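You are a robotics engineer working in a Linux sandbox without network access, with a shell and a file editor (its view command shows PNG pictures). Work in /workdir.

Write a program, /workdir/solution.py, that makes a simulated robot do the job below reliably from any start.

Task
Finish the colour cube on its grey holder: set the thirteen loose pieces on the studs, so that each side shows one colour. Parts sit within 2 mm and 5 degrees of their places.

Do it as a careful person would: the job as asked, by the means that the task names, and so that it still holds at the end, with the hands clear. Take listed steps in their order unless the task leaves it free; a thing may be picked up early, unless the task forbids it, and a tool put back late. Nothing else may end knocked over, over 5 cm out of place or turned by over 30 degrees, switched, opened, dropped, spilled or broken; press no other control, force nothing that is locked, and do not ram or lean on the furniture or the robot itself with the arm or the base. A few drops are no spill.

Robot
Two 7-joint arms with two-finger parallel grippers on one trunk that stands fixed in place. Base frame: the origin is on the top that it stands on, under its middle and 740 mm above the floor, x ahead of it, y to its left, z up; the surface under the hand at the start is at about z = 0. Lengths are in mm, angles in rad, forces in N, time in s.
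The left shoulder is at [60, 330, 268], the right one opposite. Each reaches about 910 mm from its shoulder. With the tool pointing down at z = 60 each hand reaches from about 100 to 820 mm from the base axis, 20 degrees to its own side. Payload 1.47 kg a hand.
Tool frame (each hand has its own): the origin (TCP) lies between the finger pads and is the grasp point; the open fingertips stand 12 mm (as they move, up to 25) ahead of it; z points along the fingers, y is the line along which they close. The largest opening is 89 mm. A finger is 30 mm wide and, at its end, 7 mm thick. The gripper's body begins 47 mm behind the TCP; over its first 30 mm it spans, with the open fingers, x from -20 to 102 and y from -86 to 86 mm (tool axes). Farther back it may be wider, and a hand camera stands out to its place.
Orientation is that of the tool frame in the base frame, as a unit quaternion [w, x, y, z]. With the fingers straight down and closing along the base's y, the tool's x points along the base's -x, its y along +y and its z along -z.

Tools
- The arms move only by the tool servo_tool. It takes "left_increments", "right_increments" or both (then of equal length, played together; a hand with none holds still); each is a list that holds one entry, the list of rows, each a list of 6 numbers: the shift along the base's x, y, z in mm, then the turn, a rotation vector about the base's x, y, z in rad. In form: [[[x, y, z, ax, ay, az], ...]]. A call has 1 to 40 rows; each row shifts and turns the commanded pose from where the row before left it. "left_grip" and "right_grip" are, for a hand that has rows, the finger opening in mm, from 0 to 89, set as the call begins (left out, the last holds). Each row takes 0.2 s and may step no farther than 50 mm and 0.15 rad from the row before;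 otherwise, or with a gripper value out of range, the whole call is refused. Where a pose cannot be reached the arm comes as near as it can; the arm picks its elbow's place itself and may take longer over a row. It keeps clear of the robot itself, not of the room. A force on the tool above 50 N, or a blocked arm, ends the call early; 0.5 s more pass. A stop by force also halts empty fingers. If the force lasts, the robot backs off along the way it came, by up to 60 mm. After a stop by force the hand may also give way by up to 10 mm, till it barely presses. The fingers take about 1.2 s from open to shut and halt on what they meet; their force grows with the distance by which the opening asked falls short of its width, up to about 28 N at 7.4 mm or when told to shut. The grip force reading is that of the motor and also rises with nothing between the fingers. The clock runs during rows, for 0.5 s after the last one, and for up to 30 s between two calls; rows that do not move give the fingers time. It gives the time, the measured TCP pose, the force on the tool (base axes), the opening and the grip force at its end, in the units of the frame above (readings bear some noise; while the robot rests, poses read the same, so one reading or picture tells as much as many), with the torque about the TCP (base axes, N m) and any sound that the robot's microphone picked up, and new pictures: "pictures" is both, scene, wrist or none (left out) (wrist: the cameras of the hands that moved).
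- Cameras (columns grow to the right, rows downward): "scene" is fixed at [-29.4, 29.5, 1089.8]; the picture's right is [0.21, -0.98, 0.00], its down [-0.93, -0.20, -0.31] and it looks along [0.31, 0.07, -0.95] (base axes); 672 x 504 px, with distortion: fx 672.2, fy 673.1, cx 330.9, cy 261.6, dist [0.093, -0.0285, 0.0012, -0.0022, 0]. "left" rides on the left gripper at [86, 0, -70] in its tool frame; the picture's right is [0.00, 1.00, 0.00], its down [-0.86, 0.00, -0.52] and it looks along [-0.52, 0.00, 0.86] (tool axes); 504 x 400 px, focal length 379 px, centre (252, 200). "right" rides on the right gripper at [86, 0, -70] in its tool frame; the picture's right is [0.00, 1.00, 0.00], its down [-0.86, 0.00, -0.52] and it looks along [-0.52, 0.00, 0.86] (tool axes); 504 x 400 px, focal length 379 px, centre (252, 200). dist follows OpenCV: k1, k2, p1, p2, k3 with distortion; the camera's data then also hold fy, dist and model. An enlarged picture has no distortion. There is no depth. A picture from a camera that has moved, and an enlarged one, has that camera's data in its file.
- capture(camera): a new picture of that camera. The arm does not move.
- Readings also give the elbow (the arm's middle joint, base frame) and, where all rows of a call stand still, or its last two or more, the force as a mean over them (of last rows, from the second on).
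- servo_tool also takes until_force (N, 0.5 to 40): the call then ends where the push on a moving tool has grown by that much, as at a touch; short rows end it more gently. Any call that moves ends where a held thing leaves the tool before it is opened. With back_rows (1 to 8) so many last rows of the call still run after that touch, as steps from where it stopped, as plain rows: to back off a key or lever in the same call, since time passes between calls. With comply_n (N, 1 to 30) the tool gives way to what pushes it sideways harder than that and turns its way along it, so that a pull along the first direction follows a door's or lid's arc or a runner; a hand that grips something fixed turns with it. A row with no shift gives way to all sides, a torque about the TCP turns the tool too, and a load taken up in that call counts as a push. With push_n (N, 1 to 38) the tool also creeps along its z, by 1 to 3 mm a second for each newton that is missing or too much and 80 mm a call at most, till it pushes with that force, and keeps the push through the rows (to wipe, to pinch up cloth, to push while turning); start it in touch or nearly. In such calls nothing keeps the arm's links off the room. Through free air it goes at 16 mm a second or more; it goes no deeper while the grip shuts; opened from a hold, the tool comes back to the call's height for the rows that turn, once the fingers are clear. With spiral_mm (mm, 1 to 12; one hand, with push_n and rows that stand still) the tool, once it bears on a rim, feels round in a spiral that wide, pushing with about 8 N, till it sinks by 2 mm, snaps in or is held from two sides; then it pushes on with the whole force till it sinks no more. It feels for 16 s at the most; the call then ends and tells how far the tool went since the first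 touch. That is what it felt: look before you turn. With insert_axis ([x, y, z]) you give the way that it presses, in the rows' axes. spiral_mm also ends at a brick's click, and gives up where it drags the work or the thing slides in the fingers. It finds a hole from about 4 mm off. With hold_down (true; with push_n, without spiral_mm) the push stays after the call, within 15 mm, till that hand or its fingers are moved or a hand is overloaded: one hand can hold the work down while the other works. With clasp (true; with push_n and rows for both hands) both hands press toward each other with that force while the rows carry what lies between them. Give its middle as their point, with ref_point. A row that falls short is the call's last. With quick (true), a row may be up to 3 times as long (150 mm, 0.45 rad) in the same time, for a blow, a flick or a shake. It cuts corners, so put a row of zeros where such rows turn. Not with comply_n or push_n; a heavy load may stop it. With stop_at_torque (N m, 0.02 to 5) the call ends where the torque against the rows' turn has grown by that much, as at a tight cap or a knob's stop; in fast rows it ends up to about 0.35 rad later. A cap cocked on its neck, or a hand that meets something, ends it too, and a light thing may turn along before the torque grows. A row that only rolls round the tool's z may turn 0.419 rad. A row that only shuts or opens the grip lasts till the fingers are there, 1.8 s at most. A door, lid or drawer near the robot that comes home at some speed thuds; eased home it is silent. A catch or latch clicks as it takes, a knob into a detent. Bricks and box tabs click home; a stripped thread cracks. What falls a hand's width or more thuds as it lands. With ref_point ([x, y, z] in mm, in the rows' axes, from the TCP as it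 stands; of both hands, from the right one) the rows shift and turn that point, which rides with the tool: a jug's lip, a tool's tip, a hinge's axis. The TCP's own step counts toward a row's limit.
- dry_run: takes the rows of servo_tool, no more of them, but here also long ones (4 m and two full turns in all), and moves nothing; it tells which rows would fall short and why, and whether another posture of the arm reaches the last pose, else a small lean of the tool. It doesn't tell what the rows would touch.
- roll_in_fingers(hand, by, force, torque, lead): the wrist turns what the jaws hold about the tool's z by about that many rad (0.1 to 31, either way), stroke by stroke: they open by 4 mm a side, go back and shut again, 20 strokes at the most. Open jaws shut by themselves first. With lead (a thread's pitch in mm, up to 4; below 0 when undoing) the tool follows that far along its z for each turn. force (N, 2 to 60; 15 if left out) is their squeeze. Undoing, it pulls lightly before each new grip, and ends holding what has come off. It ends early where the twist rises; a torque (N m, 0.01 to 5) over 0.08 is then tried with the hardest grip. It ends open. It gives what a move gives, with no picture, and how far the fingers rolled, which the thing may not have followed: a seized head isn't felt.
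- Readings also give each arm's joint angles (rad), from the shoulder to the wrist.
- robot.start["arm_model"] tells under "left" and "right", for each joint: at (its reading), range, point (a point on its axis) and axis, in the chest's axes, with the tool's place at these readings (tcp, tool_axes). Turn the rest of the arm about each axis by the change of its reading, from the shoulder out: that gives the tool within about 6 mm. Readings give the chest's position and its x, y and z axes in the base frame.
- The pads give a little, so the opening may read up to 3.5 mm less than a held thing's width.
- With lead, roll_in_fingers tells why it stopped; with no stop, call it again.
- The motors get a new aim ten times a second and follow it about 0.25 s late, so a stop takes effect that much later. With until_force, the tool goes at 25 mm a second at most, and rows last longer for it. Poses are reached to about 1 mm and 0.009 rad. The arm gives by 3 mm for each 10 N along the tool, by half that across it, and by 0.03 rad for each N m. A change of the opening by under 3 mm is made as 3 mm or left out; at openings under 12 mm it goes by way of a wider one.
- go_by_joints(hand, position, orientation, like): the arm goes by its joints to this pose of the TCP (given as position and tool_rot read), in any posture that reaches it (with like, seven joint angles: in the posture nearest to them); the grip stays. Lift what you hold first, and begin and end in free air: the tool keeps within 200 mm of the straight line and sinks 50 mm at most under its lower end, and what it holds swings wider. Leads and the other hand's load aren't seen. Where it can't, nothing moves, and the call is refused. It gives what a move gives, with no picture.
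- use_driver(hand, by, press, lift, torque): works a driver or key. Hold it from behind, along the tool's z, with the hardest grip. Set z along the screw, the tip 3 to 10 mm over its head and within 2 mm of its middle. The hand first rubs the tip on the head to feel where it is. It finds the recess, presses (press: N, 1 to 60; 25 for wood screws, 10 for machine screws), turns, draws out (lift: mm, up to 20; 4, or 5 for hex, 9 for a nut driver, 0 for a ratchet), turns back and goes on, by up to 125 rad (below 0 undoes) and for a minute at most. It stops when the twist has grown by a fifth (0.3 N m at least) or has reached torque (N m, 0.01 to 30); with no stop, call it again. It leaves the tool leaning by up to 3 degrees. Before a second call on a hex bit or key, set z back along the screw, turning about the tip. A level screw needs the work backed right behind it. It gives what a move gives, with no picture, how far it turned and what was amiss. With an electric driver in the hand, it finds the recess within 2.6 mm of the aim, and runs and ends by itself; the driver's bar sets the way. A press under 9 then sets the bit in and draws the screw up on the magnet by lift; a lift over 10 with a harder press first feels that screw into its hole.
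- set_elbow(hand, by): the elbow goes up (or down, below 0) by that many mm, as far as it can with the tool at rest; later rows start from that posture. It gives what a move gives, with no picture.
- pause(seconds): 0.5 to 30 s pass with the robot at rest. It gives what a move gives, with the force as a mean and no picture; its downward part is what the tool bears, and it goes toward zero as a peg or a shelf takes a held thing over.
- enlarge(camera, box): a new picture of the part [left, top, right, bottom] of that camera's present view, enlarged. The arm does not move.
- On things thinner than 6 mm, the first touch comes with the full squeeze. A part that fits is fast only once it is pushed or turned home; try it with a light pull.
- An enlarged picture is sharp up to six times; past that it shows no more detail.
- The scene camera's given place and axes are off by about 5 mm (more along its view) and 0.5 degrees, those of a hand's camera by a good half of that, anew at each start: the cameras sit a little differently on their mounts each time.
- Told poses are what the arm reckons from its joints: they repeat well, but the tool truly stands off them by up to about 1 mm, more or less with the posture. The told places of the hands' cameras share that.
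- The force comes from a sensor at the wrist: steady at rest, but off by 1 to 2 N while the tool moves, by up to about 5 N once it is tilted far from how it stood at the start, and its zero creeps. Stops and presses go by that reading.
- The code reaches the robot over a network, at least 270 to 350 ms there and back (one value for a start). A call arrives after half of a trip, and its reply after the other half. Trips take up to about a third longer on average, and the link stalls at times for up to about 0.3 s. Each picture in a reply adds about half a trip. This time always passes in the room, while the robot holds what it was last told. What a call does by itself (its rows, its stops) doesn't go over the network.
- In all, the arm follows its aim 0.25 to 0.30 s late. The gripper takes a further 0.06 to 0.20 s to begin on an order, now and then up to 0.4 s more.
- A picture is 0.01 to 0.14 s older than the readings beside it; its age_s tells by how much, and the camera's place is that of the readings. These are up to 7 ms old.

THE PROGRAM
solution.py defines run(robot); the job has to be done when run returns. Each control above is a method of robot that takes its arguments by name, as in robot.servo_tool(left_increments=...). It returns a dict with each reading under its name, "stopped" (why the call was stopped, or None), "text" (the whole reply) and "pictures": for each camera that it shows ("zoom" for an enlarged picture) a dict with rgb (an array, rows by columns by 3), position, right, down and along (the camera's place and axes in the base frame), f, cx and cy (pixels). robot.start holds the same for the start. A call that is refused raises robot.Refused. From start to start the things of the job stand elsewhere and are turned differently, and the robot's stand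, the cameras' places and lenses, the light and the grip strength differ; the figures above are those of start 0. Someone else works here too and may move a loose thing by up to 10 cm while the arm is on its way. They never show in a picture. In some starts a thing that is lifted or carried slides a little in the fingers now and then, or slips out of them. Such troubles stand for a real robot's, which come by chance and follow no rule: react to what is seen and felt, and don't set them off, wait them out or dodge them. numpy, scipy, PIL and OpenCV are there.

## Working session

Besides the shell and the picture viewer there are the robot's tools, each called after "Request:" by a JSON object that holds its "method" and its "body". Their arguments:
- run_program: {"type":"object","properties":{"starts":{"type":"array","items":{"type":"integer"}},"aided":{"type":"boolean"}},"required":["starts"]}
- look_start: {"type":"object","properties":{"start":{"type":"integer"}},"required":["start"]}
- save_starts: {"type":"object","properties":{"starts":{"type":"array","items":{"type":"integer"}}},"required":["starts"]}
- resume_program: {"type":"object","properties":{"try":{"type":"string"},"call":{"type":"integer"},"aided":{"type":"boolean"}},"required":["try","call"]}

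Start 0 reads:
t: 0.0
left_position: [327.7, 214.2, 360.7]
left_tool_rot: [0.0, 0.0, 1.0, 0.0]
left_force: [0.0, 0.0, 0.0]
left_torque: [0.0, 0.0, 0.0]
left_opening: 88.8
left_gripper_force: 0.0
left_joint angles: [1.316, -0.799, -0.553, 2.19, -0.387, 1.663, -2.269]
left_elbow: [42.1, 510.0, 503.9]
right_position: [377.8, -100.8, 320.4]
right_tool_rot: [0.001, -0.003, 1.0, -0.001]
right_force: [0.0, 0.0, 0.0]
right_torque: [0.0, 0.0, 0.0]
right_opening: 88.8
right_gripper_force: 0.2
right_joint angles: [0.892, -0.305, -0.227, 2.079, -0.073, 1.361, -2.457]
right_elbow: [44.8, -367.8, 562.9]
chest position: [-0.2, 0.1, 268.1]
chest axes: [[1.0, 0.0004, 0.0], [-0.0004, 1.0, 0.0], [0.0, 0.0, 1.0]]
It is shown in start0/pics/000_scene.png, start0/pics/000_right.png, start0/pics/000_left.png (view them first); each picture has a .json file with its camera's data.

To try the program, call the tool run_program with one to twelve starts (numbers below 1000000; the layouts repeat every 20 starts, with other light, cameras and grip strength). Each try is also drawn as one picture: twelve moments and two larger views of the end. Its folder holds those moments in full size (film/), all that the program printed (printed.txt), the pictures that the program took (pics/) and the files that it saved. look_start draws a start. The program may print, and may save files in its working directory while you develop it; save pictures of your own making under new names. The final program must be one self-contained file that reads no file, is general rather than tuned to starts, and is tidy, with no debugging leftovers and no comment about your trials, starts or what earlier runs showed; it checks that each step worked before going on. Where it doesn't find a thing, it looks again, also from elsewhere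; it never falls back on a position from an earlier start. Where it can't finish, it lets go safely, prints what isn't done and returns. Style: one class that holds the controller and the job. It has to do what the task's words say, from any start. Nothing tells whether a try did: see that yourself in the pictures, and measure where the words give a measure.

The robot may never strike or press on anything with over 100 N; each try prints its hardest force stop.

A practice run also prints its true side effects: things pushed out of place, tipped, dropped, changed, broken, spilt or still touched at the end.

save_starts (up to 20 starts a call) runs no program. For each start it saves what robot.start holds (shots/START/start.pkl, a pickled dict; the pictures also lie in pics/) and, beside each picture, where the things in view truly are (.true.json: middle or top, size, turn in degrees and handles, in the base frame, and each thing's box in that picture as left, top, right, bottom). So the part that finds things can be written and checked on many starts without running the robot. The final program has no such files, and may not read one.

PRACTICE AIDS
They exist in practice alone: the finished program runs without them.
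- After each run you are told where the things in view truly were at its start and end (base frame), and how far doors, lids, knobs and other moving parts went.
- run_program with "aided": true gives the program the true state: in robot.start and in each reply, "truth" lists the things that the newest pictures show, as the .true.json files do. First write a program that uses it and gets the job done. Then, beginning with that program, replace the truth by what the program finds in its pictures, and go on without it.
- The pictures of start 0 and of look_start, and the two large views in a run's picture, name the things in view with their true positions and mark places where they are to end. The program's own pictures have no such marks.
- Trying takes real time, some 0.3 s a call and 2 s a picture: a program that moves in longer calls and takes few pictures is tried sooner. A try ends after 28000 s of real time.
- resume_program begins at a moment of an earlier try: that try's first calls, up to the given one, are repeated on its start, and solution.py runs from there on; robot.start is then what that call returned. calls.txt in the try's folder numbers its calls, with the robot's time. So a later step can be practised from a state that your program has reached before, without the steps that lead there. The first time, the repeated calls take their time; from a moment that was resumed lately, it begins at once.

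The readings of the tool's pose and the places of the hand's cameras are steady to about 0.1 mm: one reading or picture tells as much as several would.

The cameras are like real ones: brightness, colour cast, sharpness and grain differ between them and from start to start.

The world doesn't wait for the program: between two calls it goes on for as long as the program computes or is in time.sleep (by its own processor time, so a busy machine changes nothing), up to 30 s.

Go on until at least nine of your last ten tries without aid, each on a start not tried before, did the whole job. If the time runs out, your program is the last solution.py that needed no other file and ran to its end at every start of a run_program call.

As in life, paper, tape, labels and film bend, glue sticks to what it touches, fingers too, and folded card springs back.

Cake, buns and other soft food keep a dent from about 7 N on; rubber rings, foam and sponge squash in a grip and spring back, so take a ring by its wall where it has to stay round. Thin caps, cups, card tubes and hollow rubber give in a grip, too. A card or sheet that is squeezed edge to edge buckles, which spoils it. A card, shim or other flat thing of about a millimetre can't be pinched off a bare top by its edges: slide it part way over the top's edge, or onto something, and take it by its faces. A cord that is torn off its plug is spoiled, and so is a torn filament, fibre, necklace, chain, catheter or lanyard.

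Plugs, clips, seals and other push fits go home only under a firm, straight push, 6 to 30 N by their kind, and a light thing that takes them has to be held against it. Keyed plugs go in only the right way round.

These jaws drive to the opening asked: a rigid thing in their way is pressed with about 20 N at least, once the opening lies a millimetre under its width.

```bash
cd /workdir; ls -laR . | head -50; cat start0/pics/*.json; nproc; free -g; python3 -V; python3 -c "import numpy, scipy, cv2, PIL; print(numpy.__version__, scipy.__version__, cv2.__version__, PIL.__version__)"; pip list 2>/dev/null
```

```text
.:
total 16
drwxr-xr-x  4 agent agent 4096 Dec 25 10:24 .
drwxr-xr-x 22 root  root  4096 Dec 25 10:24 ..
drwxr-xr-x  2 agent agent 4096 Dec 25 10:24 pics
drwxr-xr-x  3 agent agent 4096 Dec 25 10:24 start0

./pics:
total 8
drwxr-xr-x 2 agent agent 4096 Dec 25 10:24 .
drwxr-xr-x 4 agent agent 4096 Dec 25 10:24 ..

./start0:
total 12
drwxr-xr-x 3 agent agent 4096 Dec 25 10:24 .
drwxr-xr-x 4 agent agent 4096 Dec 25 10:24 ..
drwxr-xr-x 2 agent agent 4096 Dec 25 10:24 pics

./start0/pics:
total 1024
drwxr-xr-x 2 agent agent   4096 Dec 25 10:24 .
drwxr-xr-x 3 agent agent   4096 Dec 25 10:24 ..
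-rw-r--r-- 1 agent agent    193 Jan  1  1970 000_left.json
-rw-r--r-- 1 agent agent 265417 Jan  1  1970 000_left.png
-rw-r--r-- 1 agent agent    193 Jan  1  1970 000_right.json
-rw-r--r-- 1 agent agent 274743 Jan  1  1970 000_right.png
-rw-r--r-- 1 agent agent    271 Jan  1  1970 000_scene.json
-rw-r--r-- 1 agent agent 482701 Jan  1  1970 000_scene.png
{"position": [241.2, 215.8, 430.3], "right": [-0.0002, 1.0, 0.0008], "down": [0.8561, -0.0003, 0.5168], "along": [0.5168, 0.0008, -0.8561], "f": 378.7, "cx": 252.0, "cy": 200.0, "age_s": 0.036}{"position": [292.1, -102.4, 390.6], "right": [-0.006, 1.0, -0.0013], "down": [0.8546, 0.0059, 0.5191], "along": [0.5191, 0.0019, -0.8546], "f": 378.7, "cx": 252.0, "cy": 200.0, "age_s": 0.031}{"position": [-29.4, 29.5, 1089.8], "right": [0.2086, -0.978, 0.0], "down": [-0.9284, -0.198, -0.3144], "along": [0.3075, 0.0656, -0.9493], "f": 672.2, "cx": 330.9, "cy": 261.6, "fy": 673.1, "dist": [0.093, -0.0285, 0.0012, -0.0022, 0], "model": "radial", "age_s": 0.082}2
               total        used        free      shared  buff/cache   available
Mem:               3           0           3           0           0           3
Swap:              0           0           0
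Python 3.13.15
2.3.5 1.16.1 4.12.0 12.3.0
```

View /workdir/start0/pics/000_scene.png

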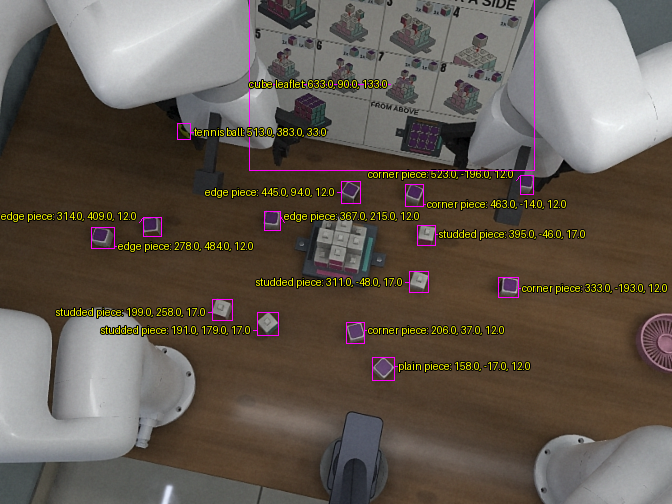

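View /workdir/start0/pics/000_right.png

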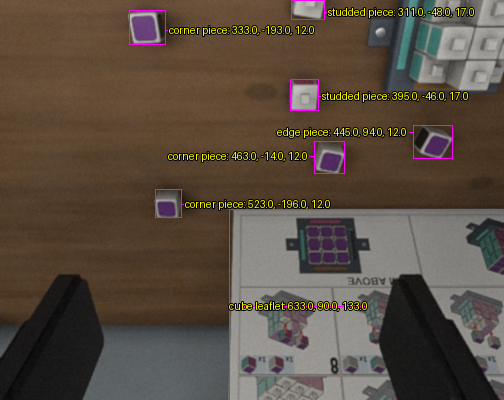

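View /workdir/start0/pics/000_left.png

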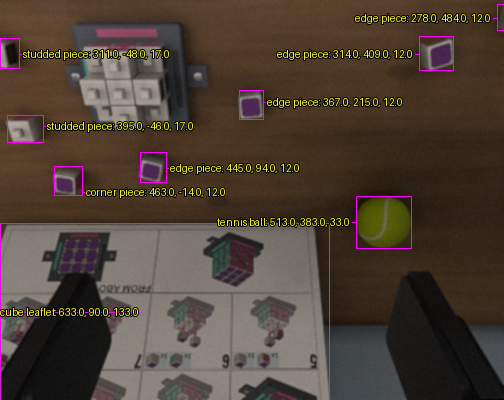

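Request:
{"method": "save_starts", "body": {"starts": [0,1,2,3,4,5,6,7,8,9,10,11,12,13,14,15,16,17,18,19]}}

```text
shots/0: start.pkl, pics/000_scene.true.json, pics/000_right.true.json, pics/000_left.true.json
shots/1: start.pkl, pics/000_scene.true.json, pics/000_right.true.json, pics/000_left.true.json
shots/2: start.pkl, pics/000_scene.true.json, pics/000_right.true.json, pics/000_left.true.json
shots/3: start.pkl, pics/000_scene.true.json, pics/000_right.true.json, pics/000_left.true.json
shots/4: start.pkl, pics/000_scene.true.json, pics/000_right.true.json, pics/000_left.true.json
shots/5: start.pkl, pics/000_scene.true.json, pics/000_right.true.json, pics/000_left.true.json
shots/6: start.pkl, pics/000_scene.true.json, pics/000_right.true.json, pics/000_left.true.json
shots/7: start.pkl, pics/000_scene.true.json, pics/000_right.true.json, pics/000_left.true.json
shots/8: start.pkl, pics/000_scene.true.json, pics/000_right.true.json, pics/000_left.true.json
shots/9: start.pkl, pics/000_scene.true.json, pics/000_right.true.json, pics/000_left.true.json
shots/10: start.pkl, pics/000_scene.true.json, pics/000_right.true.json, pics/000_left.true.json
shots/11: start.pkl, pics/000_scene.true.json, pics/000_right.true.json, pics/000_left.true.json
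shots/12: start.pkl, pics/000_scene.true.json, pics/000_right.true.json, pics/000_left.true.json
shots/13: start.pkl, pics/000_scene.true.json, pics/000_right.true.json, pics/000_left.true.json
shots/14: start.pkl, pics/000_scene.true.json, pics/000_right.true.json, pics/000_left.true.json
shots/15: start.pkl, pics/000_scene.true.json, pics/000_right.true.json, pics/000_left.true.json
shots/16: start.pkl, pics/000_scene.true.json, pics/000_right.true.json, pics/000_left.true.json
shots/17: start.pkl, pics/000_scene.true.json, pics/000_right.true.json, pics/000_left.true.json
shots/18: start.pkl, pics/000_scene.true.json, pics/000_right.true.json, pics/000_left.true.json
shots/19: start.pkl, pics/000_scene.true.json, pics/000_right.true.json, pics/000_left.true.json
```

```bash
cd /workdir; ls -la shots/0 shots/0/pics; cat shots/0/pics/000_scene.true.json; python3 -c "
import pickle
d=pickle.load(open('shots/0/start.pkl','rb'))
for k,v in d.items():
    if k=='pictures':
        for c,p in v.items(): print(c,{a:(b if a!='rgb' else b.shape) for a,b in p.items()})
    else: print(k,repr(v))
"
```

```text
shots/0:
total 2192
drwxr-xr-x  3 agent agent    4096 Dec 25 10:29 .
drwxr-xr-x 22 agent agent    4096 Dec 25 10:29 ..
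drwxr-xr-x  2 agent agent    4096 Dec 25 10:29 pics
-rw-r--r--  1 agent agent 2230407 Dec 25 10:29 start.pkl

shots/0/pics:
total 1044
drwxr-xr-x 2 agent agent   4096 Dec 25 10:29 .
drwxr-xr-x 3 agent agent   4096 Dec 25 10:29 ..
-rw-r--r-- 1 agent agent    193 Jan  1  1970 000_left.json
-rw-r--r-- 1 agent agent 263937 Jan  1  1970 000_left.png
-rw-r--r-- 1 agent agent   2334 Jan  1  1970 000_left.true.json
-rw-r--r-- 1 agent agent    193 Jan  1  1970 000_right.json
-rw-r--r-- 1 agent agent 278761 Jan  1  1970 000_right.png
-rw-r--r-- 1 agent agent   2288 Jan  1  1970 000_right.true.json
-rw-r--r-- 1 agent agent    271 Jan  1  1970 000_scene.json
-rw-r--r-- 1 agent agent 485337 Jan  1  1970 000_scene.png
-rw-r--r-- 1 agent agent   2524 Jan  1  1970 000_scene.true.json
{"time_s": 0.0, "things": [{"name": "studded piece", "centre": [311.0, -48.0, 17.0], "size": [24.0, 24.0, 33.0], "yaw": -98.0, "tilt": 0, "foot_top_z": [0.0, 33.0], "box": [409, 271, 428, 292]}, {"name": "studded piece", "centre": [191.0, 179.0, 17.0], "size": [24.0, 24.0, 33.0], "yaw": -126.0, "tilt": 0, "foot_top_z": [0.0, 33.0], "box": [257, 312, 278, 335]}, {"name": "studded piece", "centre": [395.0, -46.0, 17.0], "size": [24.0, 24.0, 33.0], "yaw": -90.0, "tilt": 0, "foot_top_z": [0.0, 33.0], "box": [417, 225, 435, 245]}, {"name": "studded piece", "centre": [199.0, 258.0, 17.0], "size": [24.0, 24.0, 33.0], "yaw": -97.0, "tilt": 0, "foot_top_z": [0.0, 33.0], "box": [212, 299, 232, 320]}, {"name": "plain piece", "centre": [158.0, -17.0, 12.0], "size": [24.0, 24.0, 25.0], "yaw": 147.0, "tilt": 0, "foot_top_z": [0.0, 25.0], "box": [372, 357, 394, 380]}, {"name": "edge piece", "centre": [314.0, 409.0, 12.0], "size": [24.0, 24.0, 25.0], "yaw": 108.0, "tilt": 0, "foot_top_z": [0.0, 25.0], "box": [143, 217, 161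, 236]}, {"name": "edge piece", "centre": [367.0, 215.0, 12.0], "size": [24.0, 24.0, 25.0], "yaw": -174.0, "tilt": 0, "foot_top_z": [0.0, 25.0], "box": [264, 211, 280, 230]}, {"name": "edge piece", "centre": [445.0, 94.0, 12.0], "size": [24.0, 24.0, 25.0], "yaw": 74.0, "tilt": 0, "foot_top_z": [0.0, 25.0], "box": [341, 181, 360, 203]}, {"name": "edge piece", "centre": [278.0, 484.0, 12.0], "size": [24.0, 24.0, 25.0], "yaw": 1.0, "tilt": 0, "foot_top_z": [0.0, 25.0], "box": [91, 227, 114, 248]}, {"name": "corner piece", "centre": [333.0, -193.0, 12.0], "size": [24.0, 24.0, 25.0], "yaw": -87.0, "tilt": 0, "foot_top_z": [0.0, 25.0], "box": [498, 277, 518, 297]}, {"name": "corner piece", "centre": [206.0, 37.0, 12.0], "size": [24.0, 24.0, 25.0], "yaw": 26.0, "tilt": 0, "foot_top_z": [0.0, 25.0], "box": [346, 322, 364, 343]}, {"name": "corner piece", "centre": [523.0, -196.0, 12.0], "size": [24.0, 24.0, 25.0], "yaw": -1.0, "tilt": 0, "foot_top_z": [0.0, 25.0], "box": [520, 175, 533, 194]}, {"name": "corner piece", "centre": [463.0, -14.0, 12.0], "size": [24.0, 24.0, 25.0], "yaw": 169.0, "tilt": 0, "foot_top_z": [0.0, 25.0], "box": [405, 184, 423, 206]}, {"name": "cube leaflet", "centre": [633.0, 90.0, 133.0], "size": [420.0, 193.0, 265.0], "yaw": -90.0, "tilt": 0, "foot_top_z": [0.0, 265.0], "box": [249, -2, 534, 170]}, {"name": "tennis ball", "centre": [513.0, 383.0, 33.0], "size": [66.0, 66.0, 66.0], "yaw": 62.0, "tilt": 0, "foot_top_z": [0.0, 66.0], "box": [177, 123, 190, 139]}]}stopped None
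text 't: 0.0\nleft_position: [327.7, 214.2, 360.7]\nleft_tool_rot: [0.0, 0.0, 1.0, 0.0]\nleft_force: [0.0, 0.0, 0.0]\nleft_torque: [0.0, 0.0, 0.0]\nleft_opening: 88.8\nleft_gripper_force: 0.0\nleft_joint angles: [1.316, -0.799, -0.553, 2.19, -0.387, 1.663, -2.269]\nleft_elbow: [42.1, 510.0, 503.9]\nright_position: [377.8, -100.8, 320.4]\nright_tool_rot: [0.001, -0.003, 1.0, -0.001]\nright_force: [0.0, 0.0, 0.0]\nright_torque: [0.0, 0.0, 0.0]\nright_opening: 88.8\nright_gripper_force: 0.2\nright_joint angles: [0.892, -0.305, -0.227, 2.079, -0.073, 1.361, -2.457]\nright_elbow: [44.8, -367.8, 562.9]\nchest position: [-0.2, 0.1, 268.1]\nchest axes: [[1.0, 0.0004, 0.0], [-0.0004, 1.0, 0.0], [0.0, 0.0, 1.0]]'
t 0.0
left_position [327.7, 214.2, 360.7]
left_tool_rot [0.0, 0.0, 1.0, 0.0]
left_force [0.0, 0.0, 0.0]
left_torque [0.0, 0.0, 0.0]
left_opening 88.8
left_gripper_force 0.0
left_joint angles [1.316, -0.799, -0.553, 2.19, -0.387, 1.663, -2.269]
left_elbow [42.1, 510.0, 503.9]
right_position [377.8, -100.8, 320.4]
right_tool_rot [0.001, -0.003, 1.0, -0.001]
right_force [0.0, 0.0, 0.0]
right_torque [0.0, 0.0, 0.0]
right_opening 88.8
right_gripper_force 0.2
right_joint angles [0.892, -0.305, -0.227, 2.079, -0.073, 1.361, -2.457]
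right_elbow [44.8, -367.8, 562.9]
chest position [-0.2, 0.1, 268.1]
chest axes [[1.0, 0.0004, 0.0], [-0.0004, 1.0, 0.0], [0.0, 0.0, 1.0]]
scene {'position': array([ -29.4,   29.5, 1089.8]), 'right': array([ 0.2086, -0.978 ,  0.    ]), 'down': array([-0.9284, -0.198 , -0.3144]), 'along': array([ 0.3075,  0.0656, -0.9493]), 'f': 672.2, 'cx': 330.9, 'cy': 261.6, 'fy': 673.1, 'dist': array([ 0.093 , -0.0285,  0.0012, -0.0022,  0.    ]), 'model': 'radial', 'age_s': 0.082, 'rgb': (504, 672, 3)}
right {'position': array([ 292.1, -102.4,  390.6]), 'right': array([-0.006 ,  1.    , -0.0013]), 'down': array([0.8546, 0.0059, 0.5191]), 'along': array([ 0.5191,  0.0019, -0.8546]), 'f': 378.7, 'cx': 252.0, 'cy': 200.0, 'age_s': 0.031, 'rgb': (400, 504, 3)}
left {'position': array([241.2, 215.8, 430.3]), 'right': array([-2.e-04,  1.e+00,  8.e-04]), 'down': array([ 8.561e-01, -3.000e-04,  5.168e-01]), 'along': array([ 5.168e-01,  8.000e-04, -8.561e-01]), 'f': 378.7, 'cx': 252.0, 'cy': 200.0, 'age_s': 0.036, 'rgb': (400, 504, 3)}
arm_model {'left': {'at': [1.31685, -0.79901, -0.5524, 2.19004, -0.38676, 1.66295, -2.26858], 'range': [[-3.05433, 3.05433], [-2.02458, 2.05949], [-3.05433, 3.05433], [-0.05236, 3.15905], [-3.05433, 3.05433], [-1.65806, 3.10669], [-3.05433, 3.05433]], 'point': [[60.0, 330.0, 0.0], [60.0, 330.0, 0.0], [7.2, 533.2, 204.4], [41.7, 510.0, 236.4], [279.0, 272.5, 339.4], [279.0, 272.5, 339.4], [327.8, 214.2, 242.4]], 'axis': [[0.0, 0.0, -1.0], [0.9679, 0.2513, 0.0], [0.1801, -0.6937, -0.6974], [0.732, 0.5681, -0.3761], [-0.6396, 0.7632, -0.092], [0.7665, 0.6423, -0.0004], [0.0004, 0.0003, 1.0]], 'slides': [False, False, False, False, False, False, False], 'tcp': [327.7, 214.2, 92.6], 'tool_axes': [[-1.0, 0.0003, 0.0004], [0.0003, 1.0, -0.0003], [-0.0004, -0.0003, -1.0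]]}, 'right': {'at': [0.89256, -0.30543, -0.22759, 2.07869, -0.07278, 1.36118, -2.4569], 'range': [[-3.05433, 3.05433], [-2.02458, 2.05949], [-3.05433, 3.05433], [-0.05236, 3.15905], [-3.05433, 3.05433], [-1.65806, 3.10669], [-3.05433, 3.05433]], 'point': [[60.0, -330.0, 0.0], [60.0, -330.0, 0.0], [4.7, -398.6, 279.5], [44.5, -368.1, 294.9], [318.8, -148.8, 299.3], [318.8, -148.8, 299.3], [377.6, -100.7, 202.3]], 'axis': [[0.0, 0.0, 1.0], [-0.7787, 0.6274, 0.0], [-0.1887, -0.2342, 0.9537], [-0.6236, 0.7788, 0.0679], [0.7546, 0.6224, -0.2079], [-0.6368, 0.771, -0.0033], [0.0023, -0.0024, -1.0]], 'slides': [False, False, False, False, False, False, False], 'tcp': [378.0, -101.0, 52.5], 'tool_axes': [[-1.0, -0.0056, -0.0023], [-0.0056, 1.0, -0.0024], [0.0023, -0.0024, -1.0]]}}
```

```bash
cd /workdir; mkdir -p view; python3 -c "
import cv2,numpy as np
for g in range(5):
    ims=[cv2.imread(f'shots/{i}/pics/000_scene.png') for i in range(4*g,4*g+4)]
    cv2.imwrite(f'view/scenes{g}.png',np.vstack([np.hstack(ims[:2]),np.hstack(ims[2:])]))
"
python3 -c "
import json,pickle,numpy as np
np.set_printoptions(precision=2,suppress=True)
for i in range(20):
    d=pickle.load(open(f'shots/{i}/start.pkl','rb'))
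    T={}
    for c in ['scene','left','right']:
        for t in json.load(open(f'shots/{i}/pics/000_{c}.true.json'))['things']:
            T[(t['name'],tuple(t['centre']))]=t
    P=np.array([k[1] for k in T if 'piece' in k[0]])
    D=np.linalg.norm(P[:,None,:2]-P[None,:,:2],axis=2)+1e3*np.eye(len(P))
    print(i,len(P),P.min(0),P.max(0),'mind',D.min().round(),[(k[0],k[1],T[k]['yaw']) for k in T if 'piece' not in k[0]])
    print('    ',d['pictures']['scene']['position'],d['pictures']['scene']['f'],d['left_position'],d['right_position'],d['pictures']['left']['f'])
"
```

```text
0 13 [ 158. -196.   12.] [523. 484.  17.] mind 72.0 [('cube leaflet', (633.0, 90.0, 133.0), -90.0), ('tennis ball', (513.0, 383.0, 33.0), 62.0)]
     [ -29.4   29.5 1089.8] 672.2 [327.7, 214.2, 360.7] [377.8, -100.8, 320.4] 378.7
1 13 [ 175. -466.   12.] [476. 265.  17.] mind 75.0 [('tennis ball', (532.0, 159.0, 33.0), 108.0), ('cube leaflet', (633.0, -110.0, 133.0), -90.0)]
     [-83.6 297.7 895.9] 573.0 [376.9, 110.1, 310.2] [397.0, -237.9, 277.9] 378.7
2 13 [  54. -233.   12.] [424. 382.  17.] mind 56.0 [('cube leaflet', (583.0, 40.0, 133.0), -90.0), ('tennis ball', (444.0, 365.0, 33.0), 98.0)]
     [-150.3  -52.3 1323.9] 682.3 [386.3, 406.4, 342.5] [490.3, 5.3, 325.0] 378.7
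3 12 [ 191. -296.   12.] [457. 243.  17.] mind 50.0 [('cube leaflet', (617.0, -69.0, 133.0), -94.0), ('tennis ball', (489.0, 322.0, 33.0), 77.0)]
     [-132.2 -395.8  825.3] 682.3 [353.5, 167.9, 369.9] [367.4, -134.1, 322.4] 378.7
4 11 [ 219. -411.   12.] [454. 282.  17.] mind 47.0 [('cube leaflet', (588.0, -99.0, 133.0), -89.0), ('fan motor', (419.0, -640.0, 11.0), -90.0), ('fan shell', (297.0, -660.0, 11.0), -87.0), ('fan rotor', (434.0, -735.0, 10.0), -90.0), ('tennis ball', (558.0, 258.0, 33.0), 70.0)]
     [ -125.  -1108.3   860. ] 682.3 [462.2, 15.2, 337.5] [434.6, -470.9, 276.3] 378.7
5 13 [ 149. -322.   12.] [474. 297.  17.] mind 55.0 [('tennis ball', (486.0, 310.0, 33.0), 68.0), ('cube leaflet', (634.0, 7.0, 133.0), -90.0)]
     [-156.5  400.3  783. ] 682.3 [415.6, 203.6, 291.6] [381.0, -90.6, 368.3] 378.7
6 13 [ 255. -275.   12.] [489. 397.  17.] mind 53.0 [('cube leaflet', (633.0, 90.0, 133.0), -90.0), ('tennis ball', (575.0, 383.0, 33.0), 102.0)]
     [  36.4 -637.4  632.6] 682.3 [391.0, 247.4, 338.1] [388.3, -50.0, 281.5] 378.7
7 11 [ 103. -252.   12.] [437. 222.  17.] mind 63.0 [('cube leaflet', (580.0, 47.0, 133.0), -89.0), ('tennis ball', (504.0, 375.0, 33.0), 55.0)]
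     [-275.  -500.1  794.5] 682.3 [410.2, 214.4, 269.2] [432.0, -165.9, 293.1] 378.7
8 13 [ 137. -269.   12.] [506. 345.  17.] mind 50.0 [('tennis ball', (491.0, 340.0, 33.0), 79.0), ('cube leaflet', (633.0, -10.0, 133.0), -90.0)]
     [ -350.5 -1345.3   643.7] 682.3 [379.2, 266.4, 327.6] [390.0, -31.0, 314.8] 378.7
9 13 [  78. -336.   12.] [431. 130.  17.] mind 62.0 [('tennis ball', (514.0, 151.0, 33.0), 118.0), ('cube leaflet', (583.0, -155.0, 133.0), -91.0)]
     [-224.3  316.7  810.5] 682.3 [389.8, 39.2, 281.7] [414.2, -394.7, 272.2] 378.7
10 13 [ 126. -254.   12.] [463. 375.  17.] mind 70.0 [('cube leaflet', (627.0, -8.0, 133.0), -88.0), ('tennis ball', (509.0, 385.0, 33.0), 93.0)]
     [ -92.2 -107.1 1002.4] 553.3 [403.7, 226.1, 268.9] [438.6, -147.9, 272.0] 378.7
11 11 [  56. -228.   12.] [387. 322.  17.] mind 47.0 [('cube leaflet', (533.0, -60.0, 133.0), -90.0), ('tennis ball', (432.0, 244.0, 33.0), 92.0)]
     [-201.  -520.5  774.1] 682.3 [374.5, 114.8, 344.1] [395.1, -242.0, 281.8] 378.7
12 13 [ 110. -332.   12.] [483. 245.  17.] mind 58.0 [('cube leaflet', (633.0, 4.0, 133.0), -91.0), ('tennis ball', (559.0, 300.0, 33.0), 67.0)]
     [  87.4 -128.1 1008.8] 643.5 [366.3, 137.9, 331.4] [431.7, -167.0, 286.0] 378.7
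13 13 [ 146. -393.   12.] [477. 269.  17.] mind 63.0 [('tennis ball', (583.0, 214.0, 33.0), 99.0), ('cube leaflet', (633.0, -60.0, 133.0), -90.0)]
     [ 113.4 -707.3  716.5] 613.9 [432.0, 164.6, 284.6] [370.1, -127.8, 346.1] 378.7
14 13 [  76. -273.   12.] [448. 320.  17.] mind 50.0 [('cube leaflet', (583.0, -10.0, 133.0), -90.0), ('tennis ball', (492.0, 310.0, 33.0), 65.0)]
     [-208.  -434.4  791.6] 682.3 [379.9, 94.8, 312.6] [417.7, -198.7, 301.1] 378.7
15 13 [ 139. -401.   12.] [426. 277.  17.] mind 64.0 [('tennis ball', (508.0, 275.0, 33.0), 89.0), ('cube leaflet', (575.0, -28.0, 133.0), -92.0)]
     [-150.6  305.2  910.9] 680.9 [417.3, 200.5, 321.1] [415.0, -204.9, 313.4] 378.7
16 13 [ 165. -330.   12.] [479. 344.  17.] mind 54.0 [('cube leaflet', (625.0, 22.0, 133.0), -92.0), ('tennis ball', (557.0, 316.0, 33.0), 98.0)]
     [  84.2  331.2 1005.1] 544.8 [365.8, 283.8, 363.3] [386.6, -63.1, 320.1] 378.7
17 13 [ 141. -362.   12.] [454. 237.  17.] mind 64.0 [('cube leaflet', (621.0, -44.0, 133.0), -87.0)]
     [   8.4 -206.2 1022. ] 531.3 [318.2, 35.1, 377.7] [432.9, -312.8, 274.7] 378.7
18 12 [ 170. -279.   12.] [498. 269.  17.] mind 53.0 [('cube leaflet', (633.0, -60.0, 133.0), -90.0), ('tennis ball', (565.0, 249.0, 33.0), 123.0)]
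     [-151.7 -414.5  882.9] 545.2 [373.1, 118.5, 335.6] [414.3, -206.2, 299.1] 378.7
19 12 [ 101. -335.   12.] [456. 316.  17.] mind 51.0 [('tennis ball', (443.0, 331.0, 33.0), 75.0), ('cube leaflet', (583.0, 40.0, 133.0), -90.0)]
     [-118.9  460.5  903.8] 619.6 [396.7, 238.2, 303.4] [375.9, -110.6, 299.8] 378.7
```

View /workdir/view/scenes0.png

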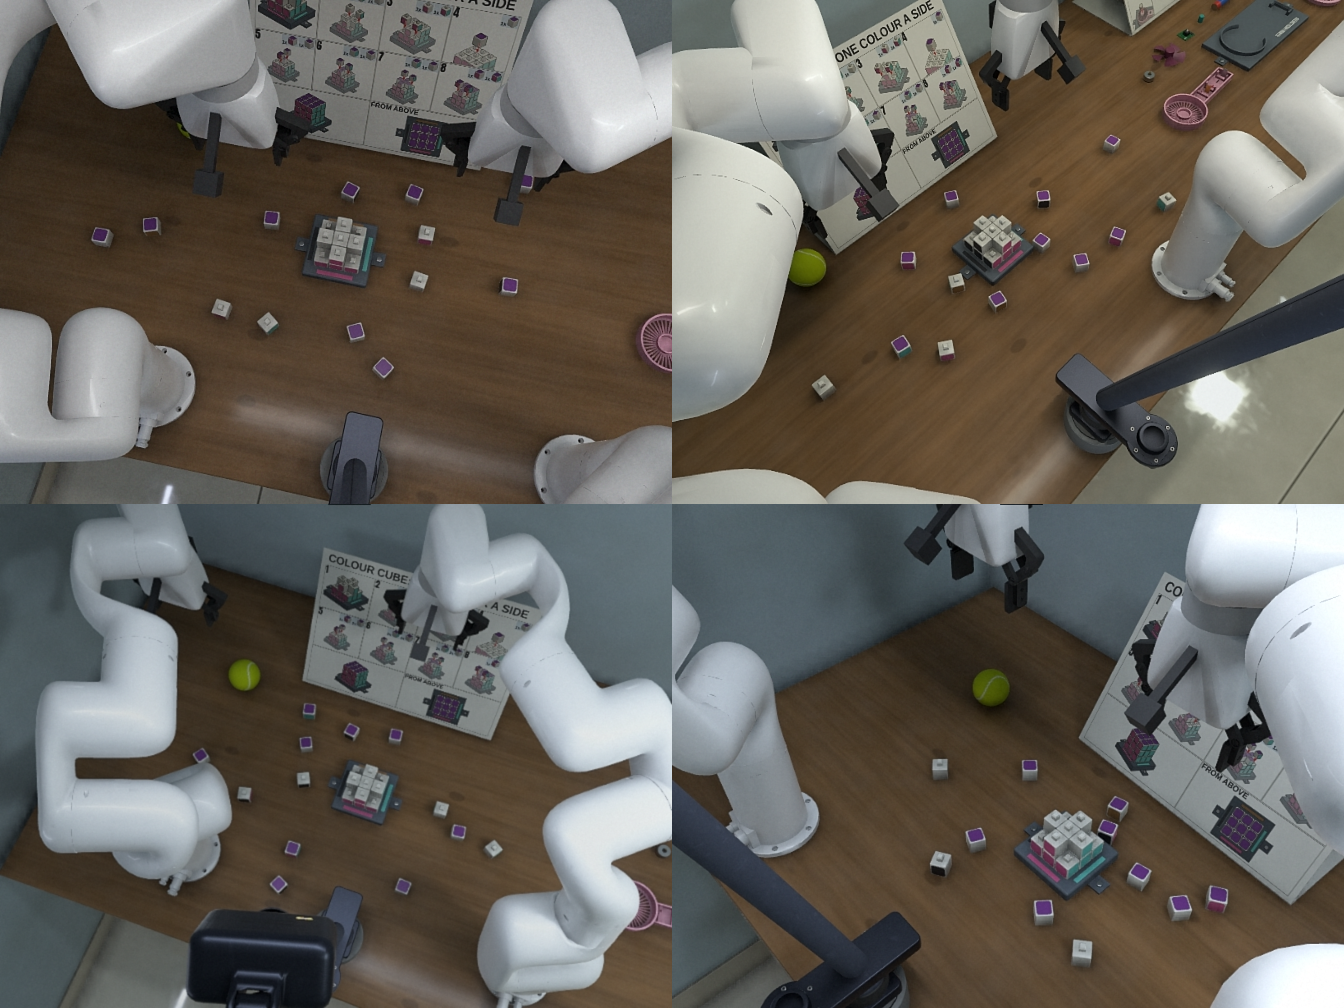

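View /workdir/view/scenes1.png

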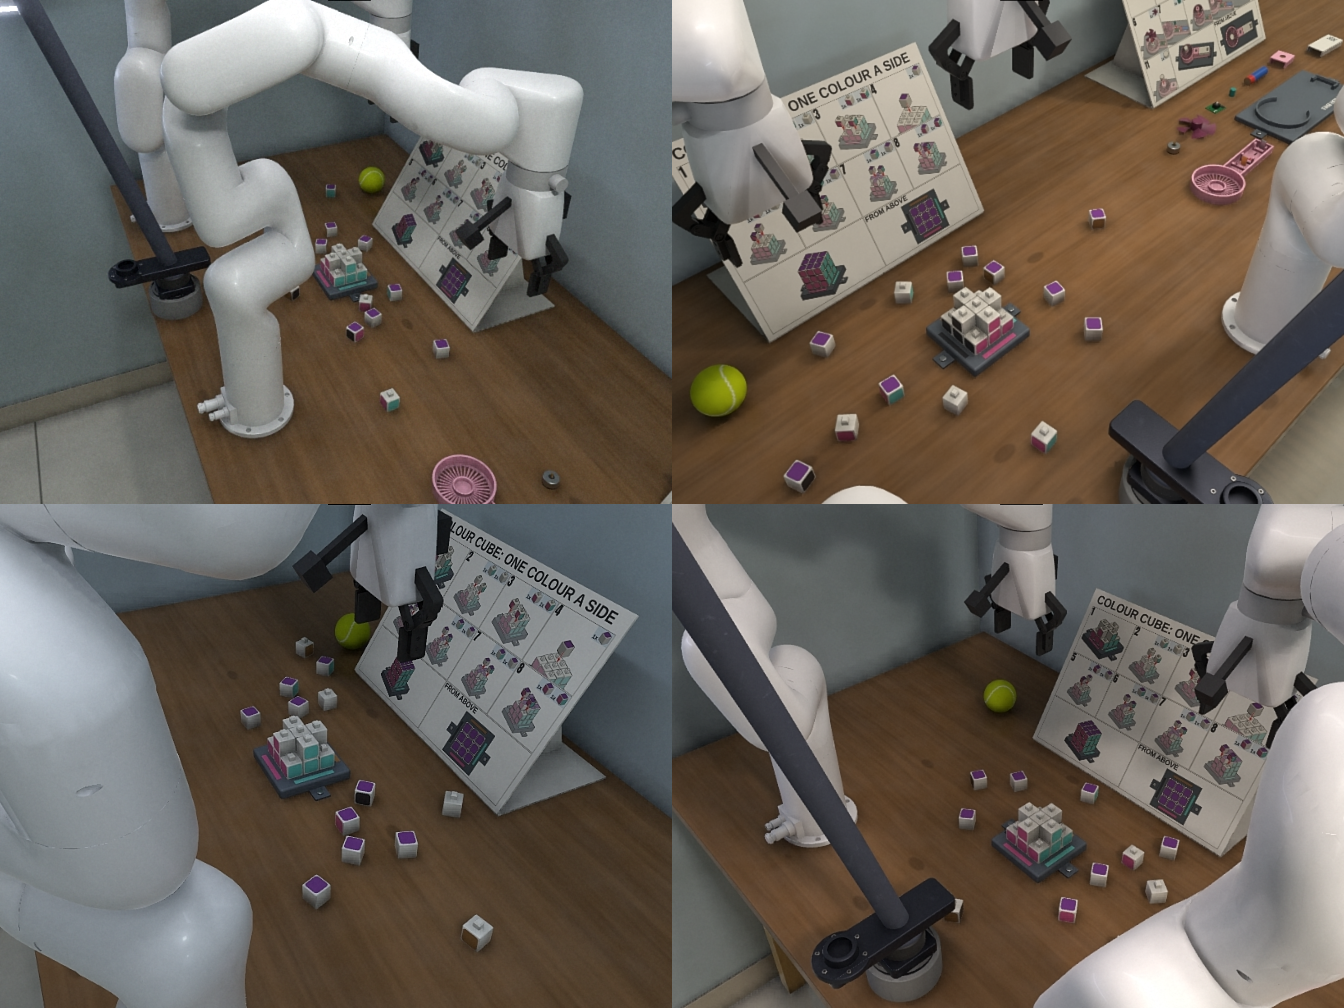

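View /workdir/view/scenes2.png

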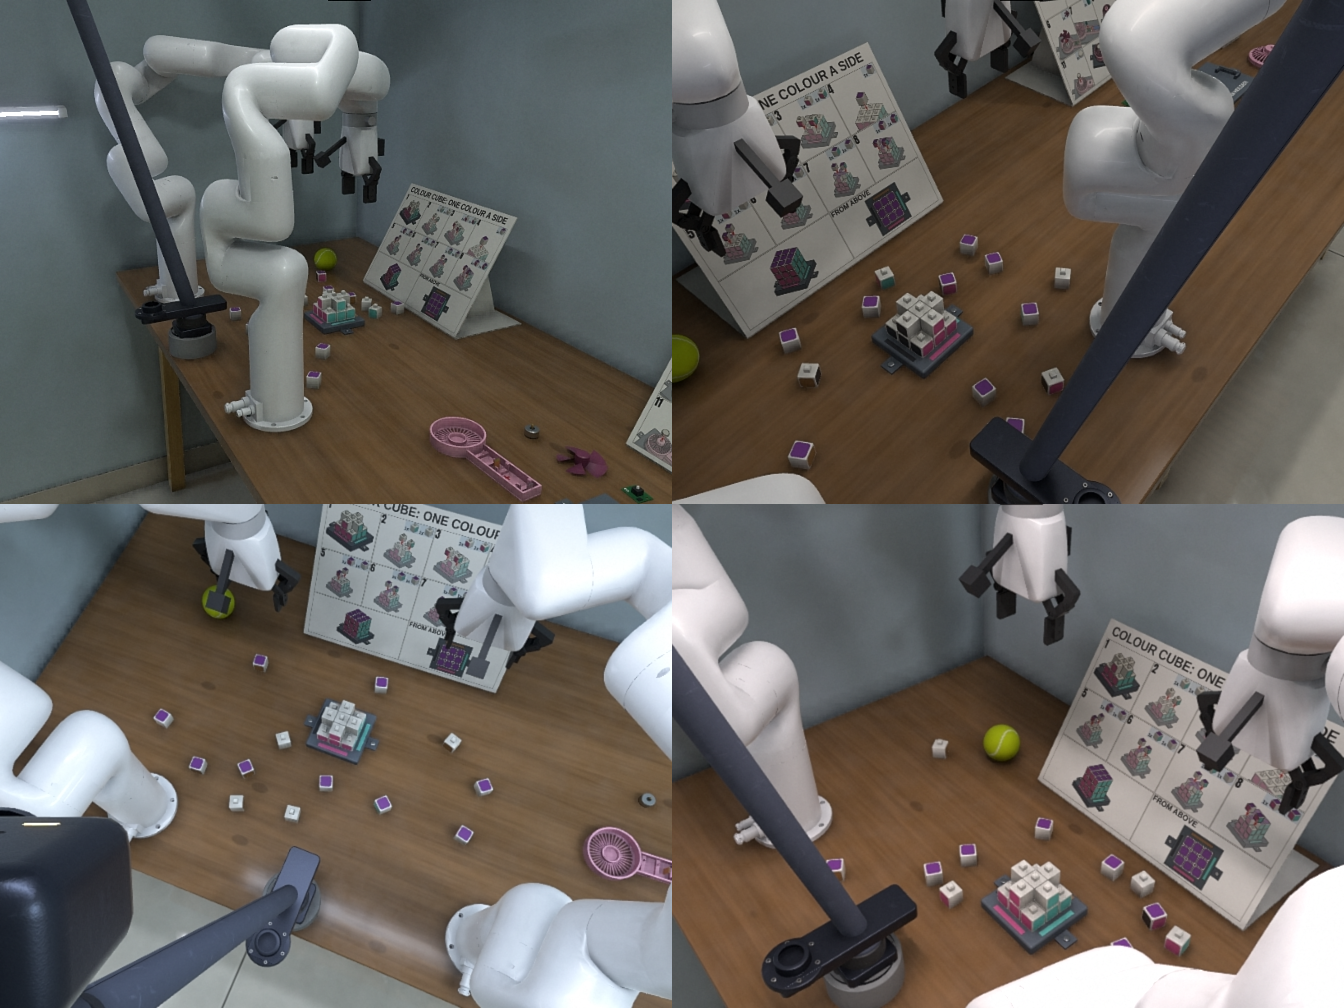

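View /workdir/view/scenes3.png

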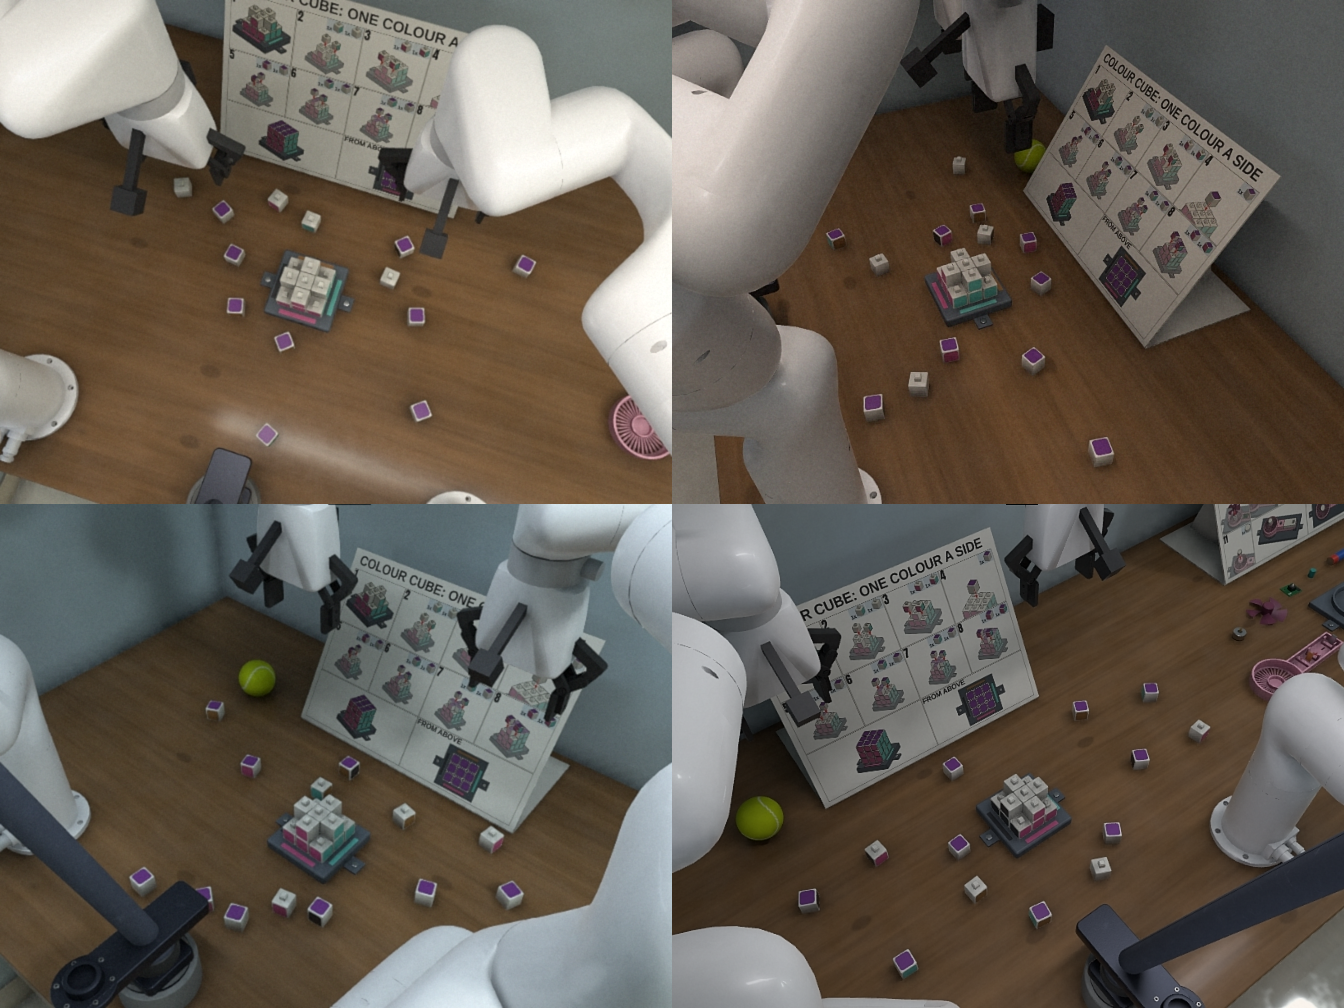

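View /workdir/view/scenes4.png

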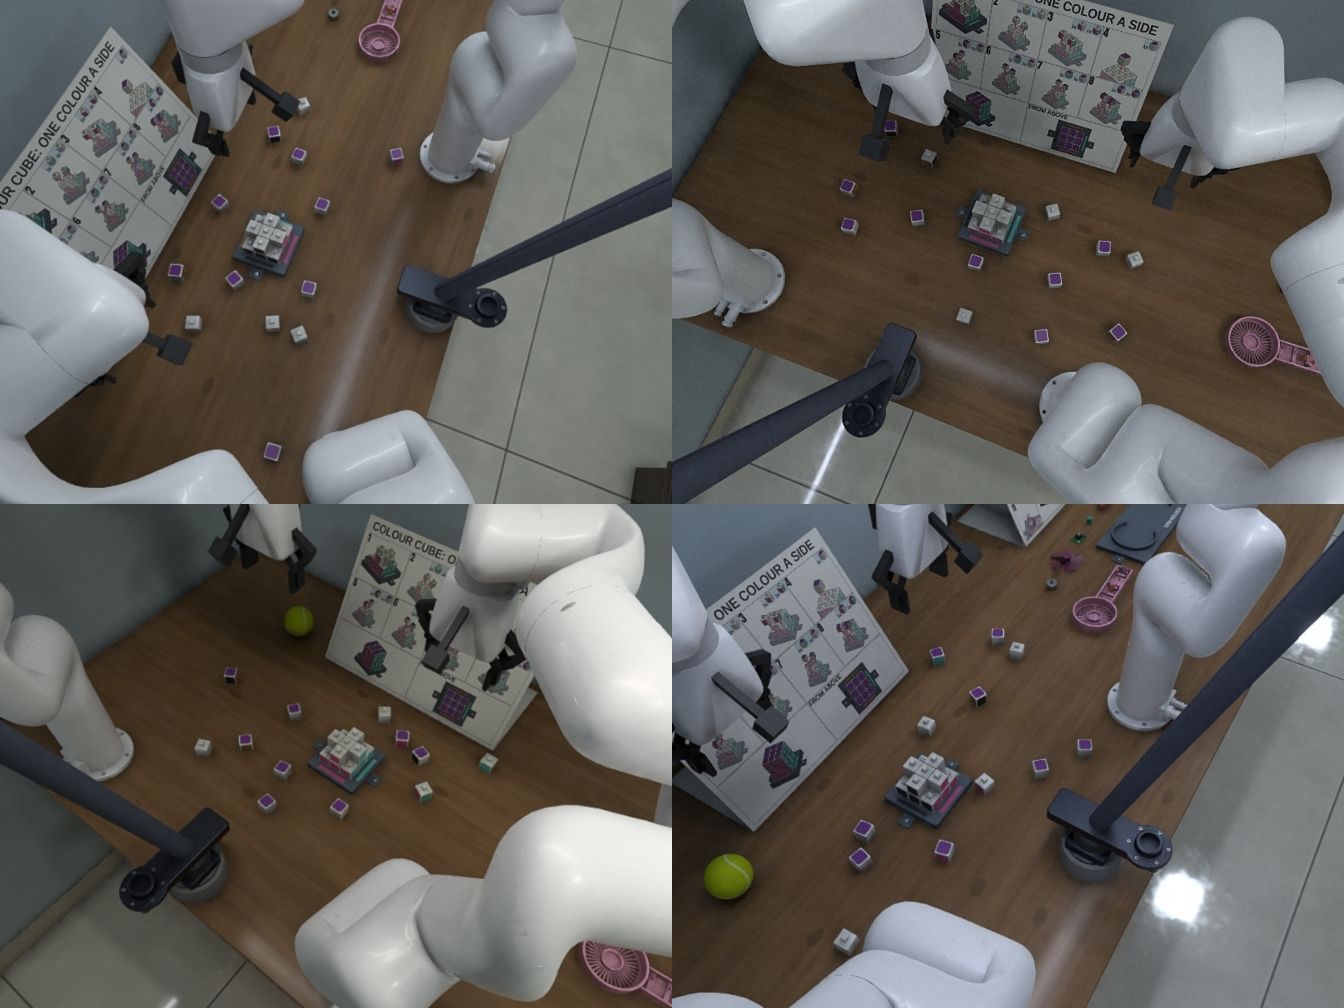

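```bash
cd /workdir; cat > solution.py <<'EOF'
import numpy as np, pickle, time
from scipy.spatial.transform import Rotation as Rot

def rot(q): return Rot.from_quat([q[1],q[2],q[3],q[0]])
DOWN=np.diag([-1.,1,-1])
class C:
    def __init__(s,r):
        s.r=r; s.last=r.start
    def move(s,h,p,R,grip=None,pictures='none',**k):
        p0=np.array(s.last[h+'_position']); R0=rot(s.last[h+'_tool_rot'])
        d=np.array(p)-p0; w=(Rot.from_matrix(R)*R0.inv()).as_rotvec()
        n=int(max(1,np.ceil(np.linalg.norm(d)/40),np.ceil(np.linalg.norm(w)/0.14)))
        a={h+'_increments':[[list(np.r_[d,w]/n)]*n]}
        if grip is not None: a[h+'_grip']=grip
        s.last=s.r.servo_tool(pictures=pictures,**a,**k)
        print(s.last['text'])
        return s.last
def R_of(yaw,pitch=0):
    return Rot.from_euler('z',yaw,degrees=True).as_matrix()@Rot.from_euler('y',pitch,degrees=True).as_matrix()@DOWN
def run(robot):
    c=C(robot)
    print(robot.start.keys()); print(robot.start.get('truth'))
    print([a for a in dir(robot) if not a.startswith('__')])
    c.move('left',[330,400,360],R_of(0))
    r=c.move('right',[400,90,260],R_of(0,-25),pictures='both')
    print(r.get('truth'))
    for box in ([0,0,252,200],[252,0,504,200],[0,200,252,400],[252,200,504,400],[126,100,378,300]):
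        z=robot.enlarge(camera='right',box=box)
        print(z['text'],{k:(v if k!='rgb' else v.shape) for k,v in z['pictures']['zoom'].items()})
    r=c.move('right',[330,90,160],R_of(0,0),pictures='wrist')
    z=robot.enlarge(camera='right',box=[126,0,378,200])
    r=c.move('right',[300,90,110],R_of(0,0),pictures='wrist')
    r=c.move('right',[300,90,110],R_of(0,0),grip=24,pictures='wrist')
    r=c.move('right',[300,90,110],R_of(0,0),grip=24,pictures='both')
    r=c.move('right',[330,90,110],R_of(90,0),grip=40,pictures='both')
EOF
```

```text
(no output)
```

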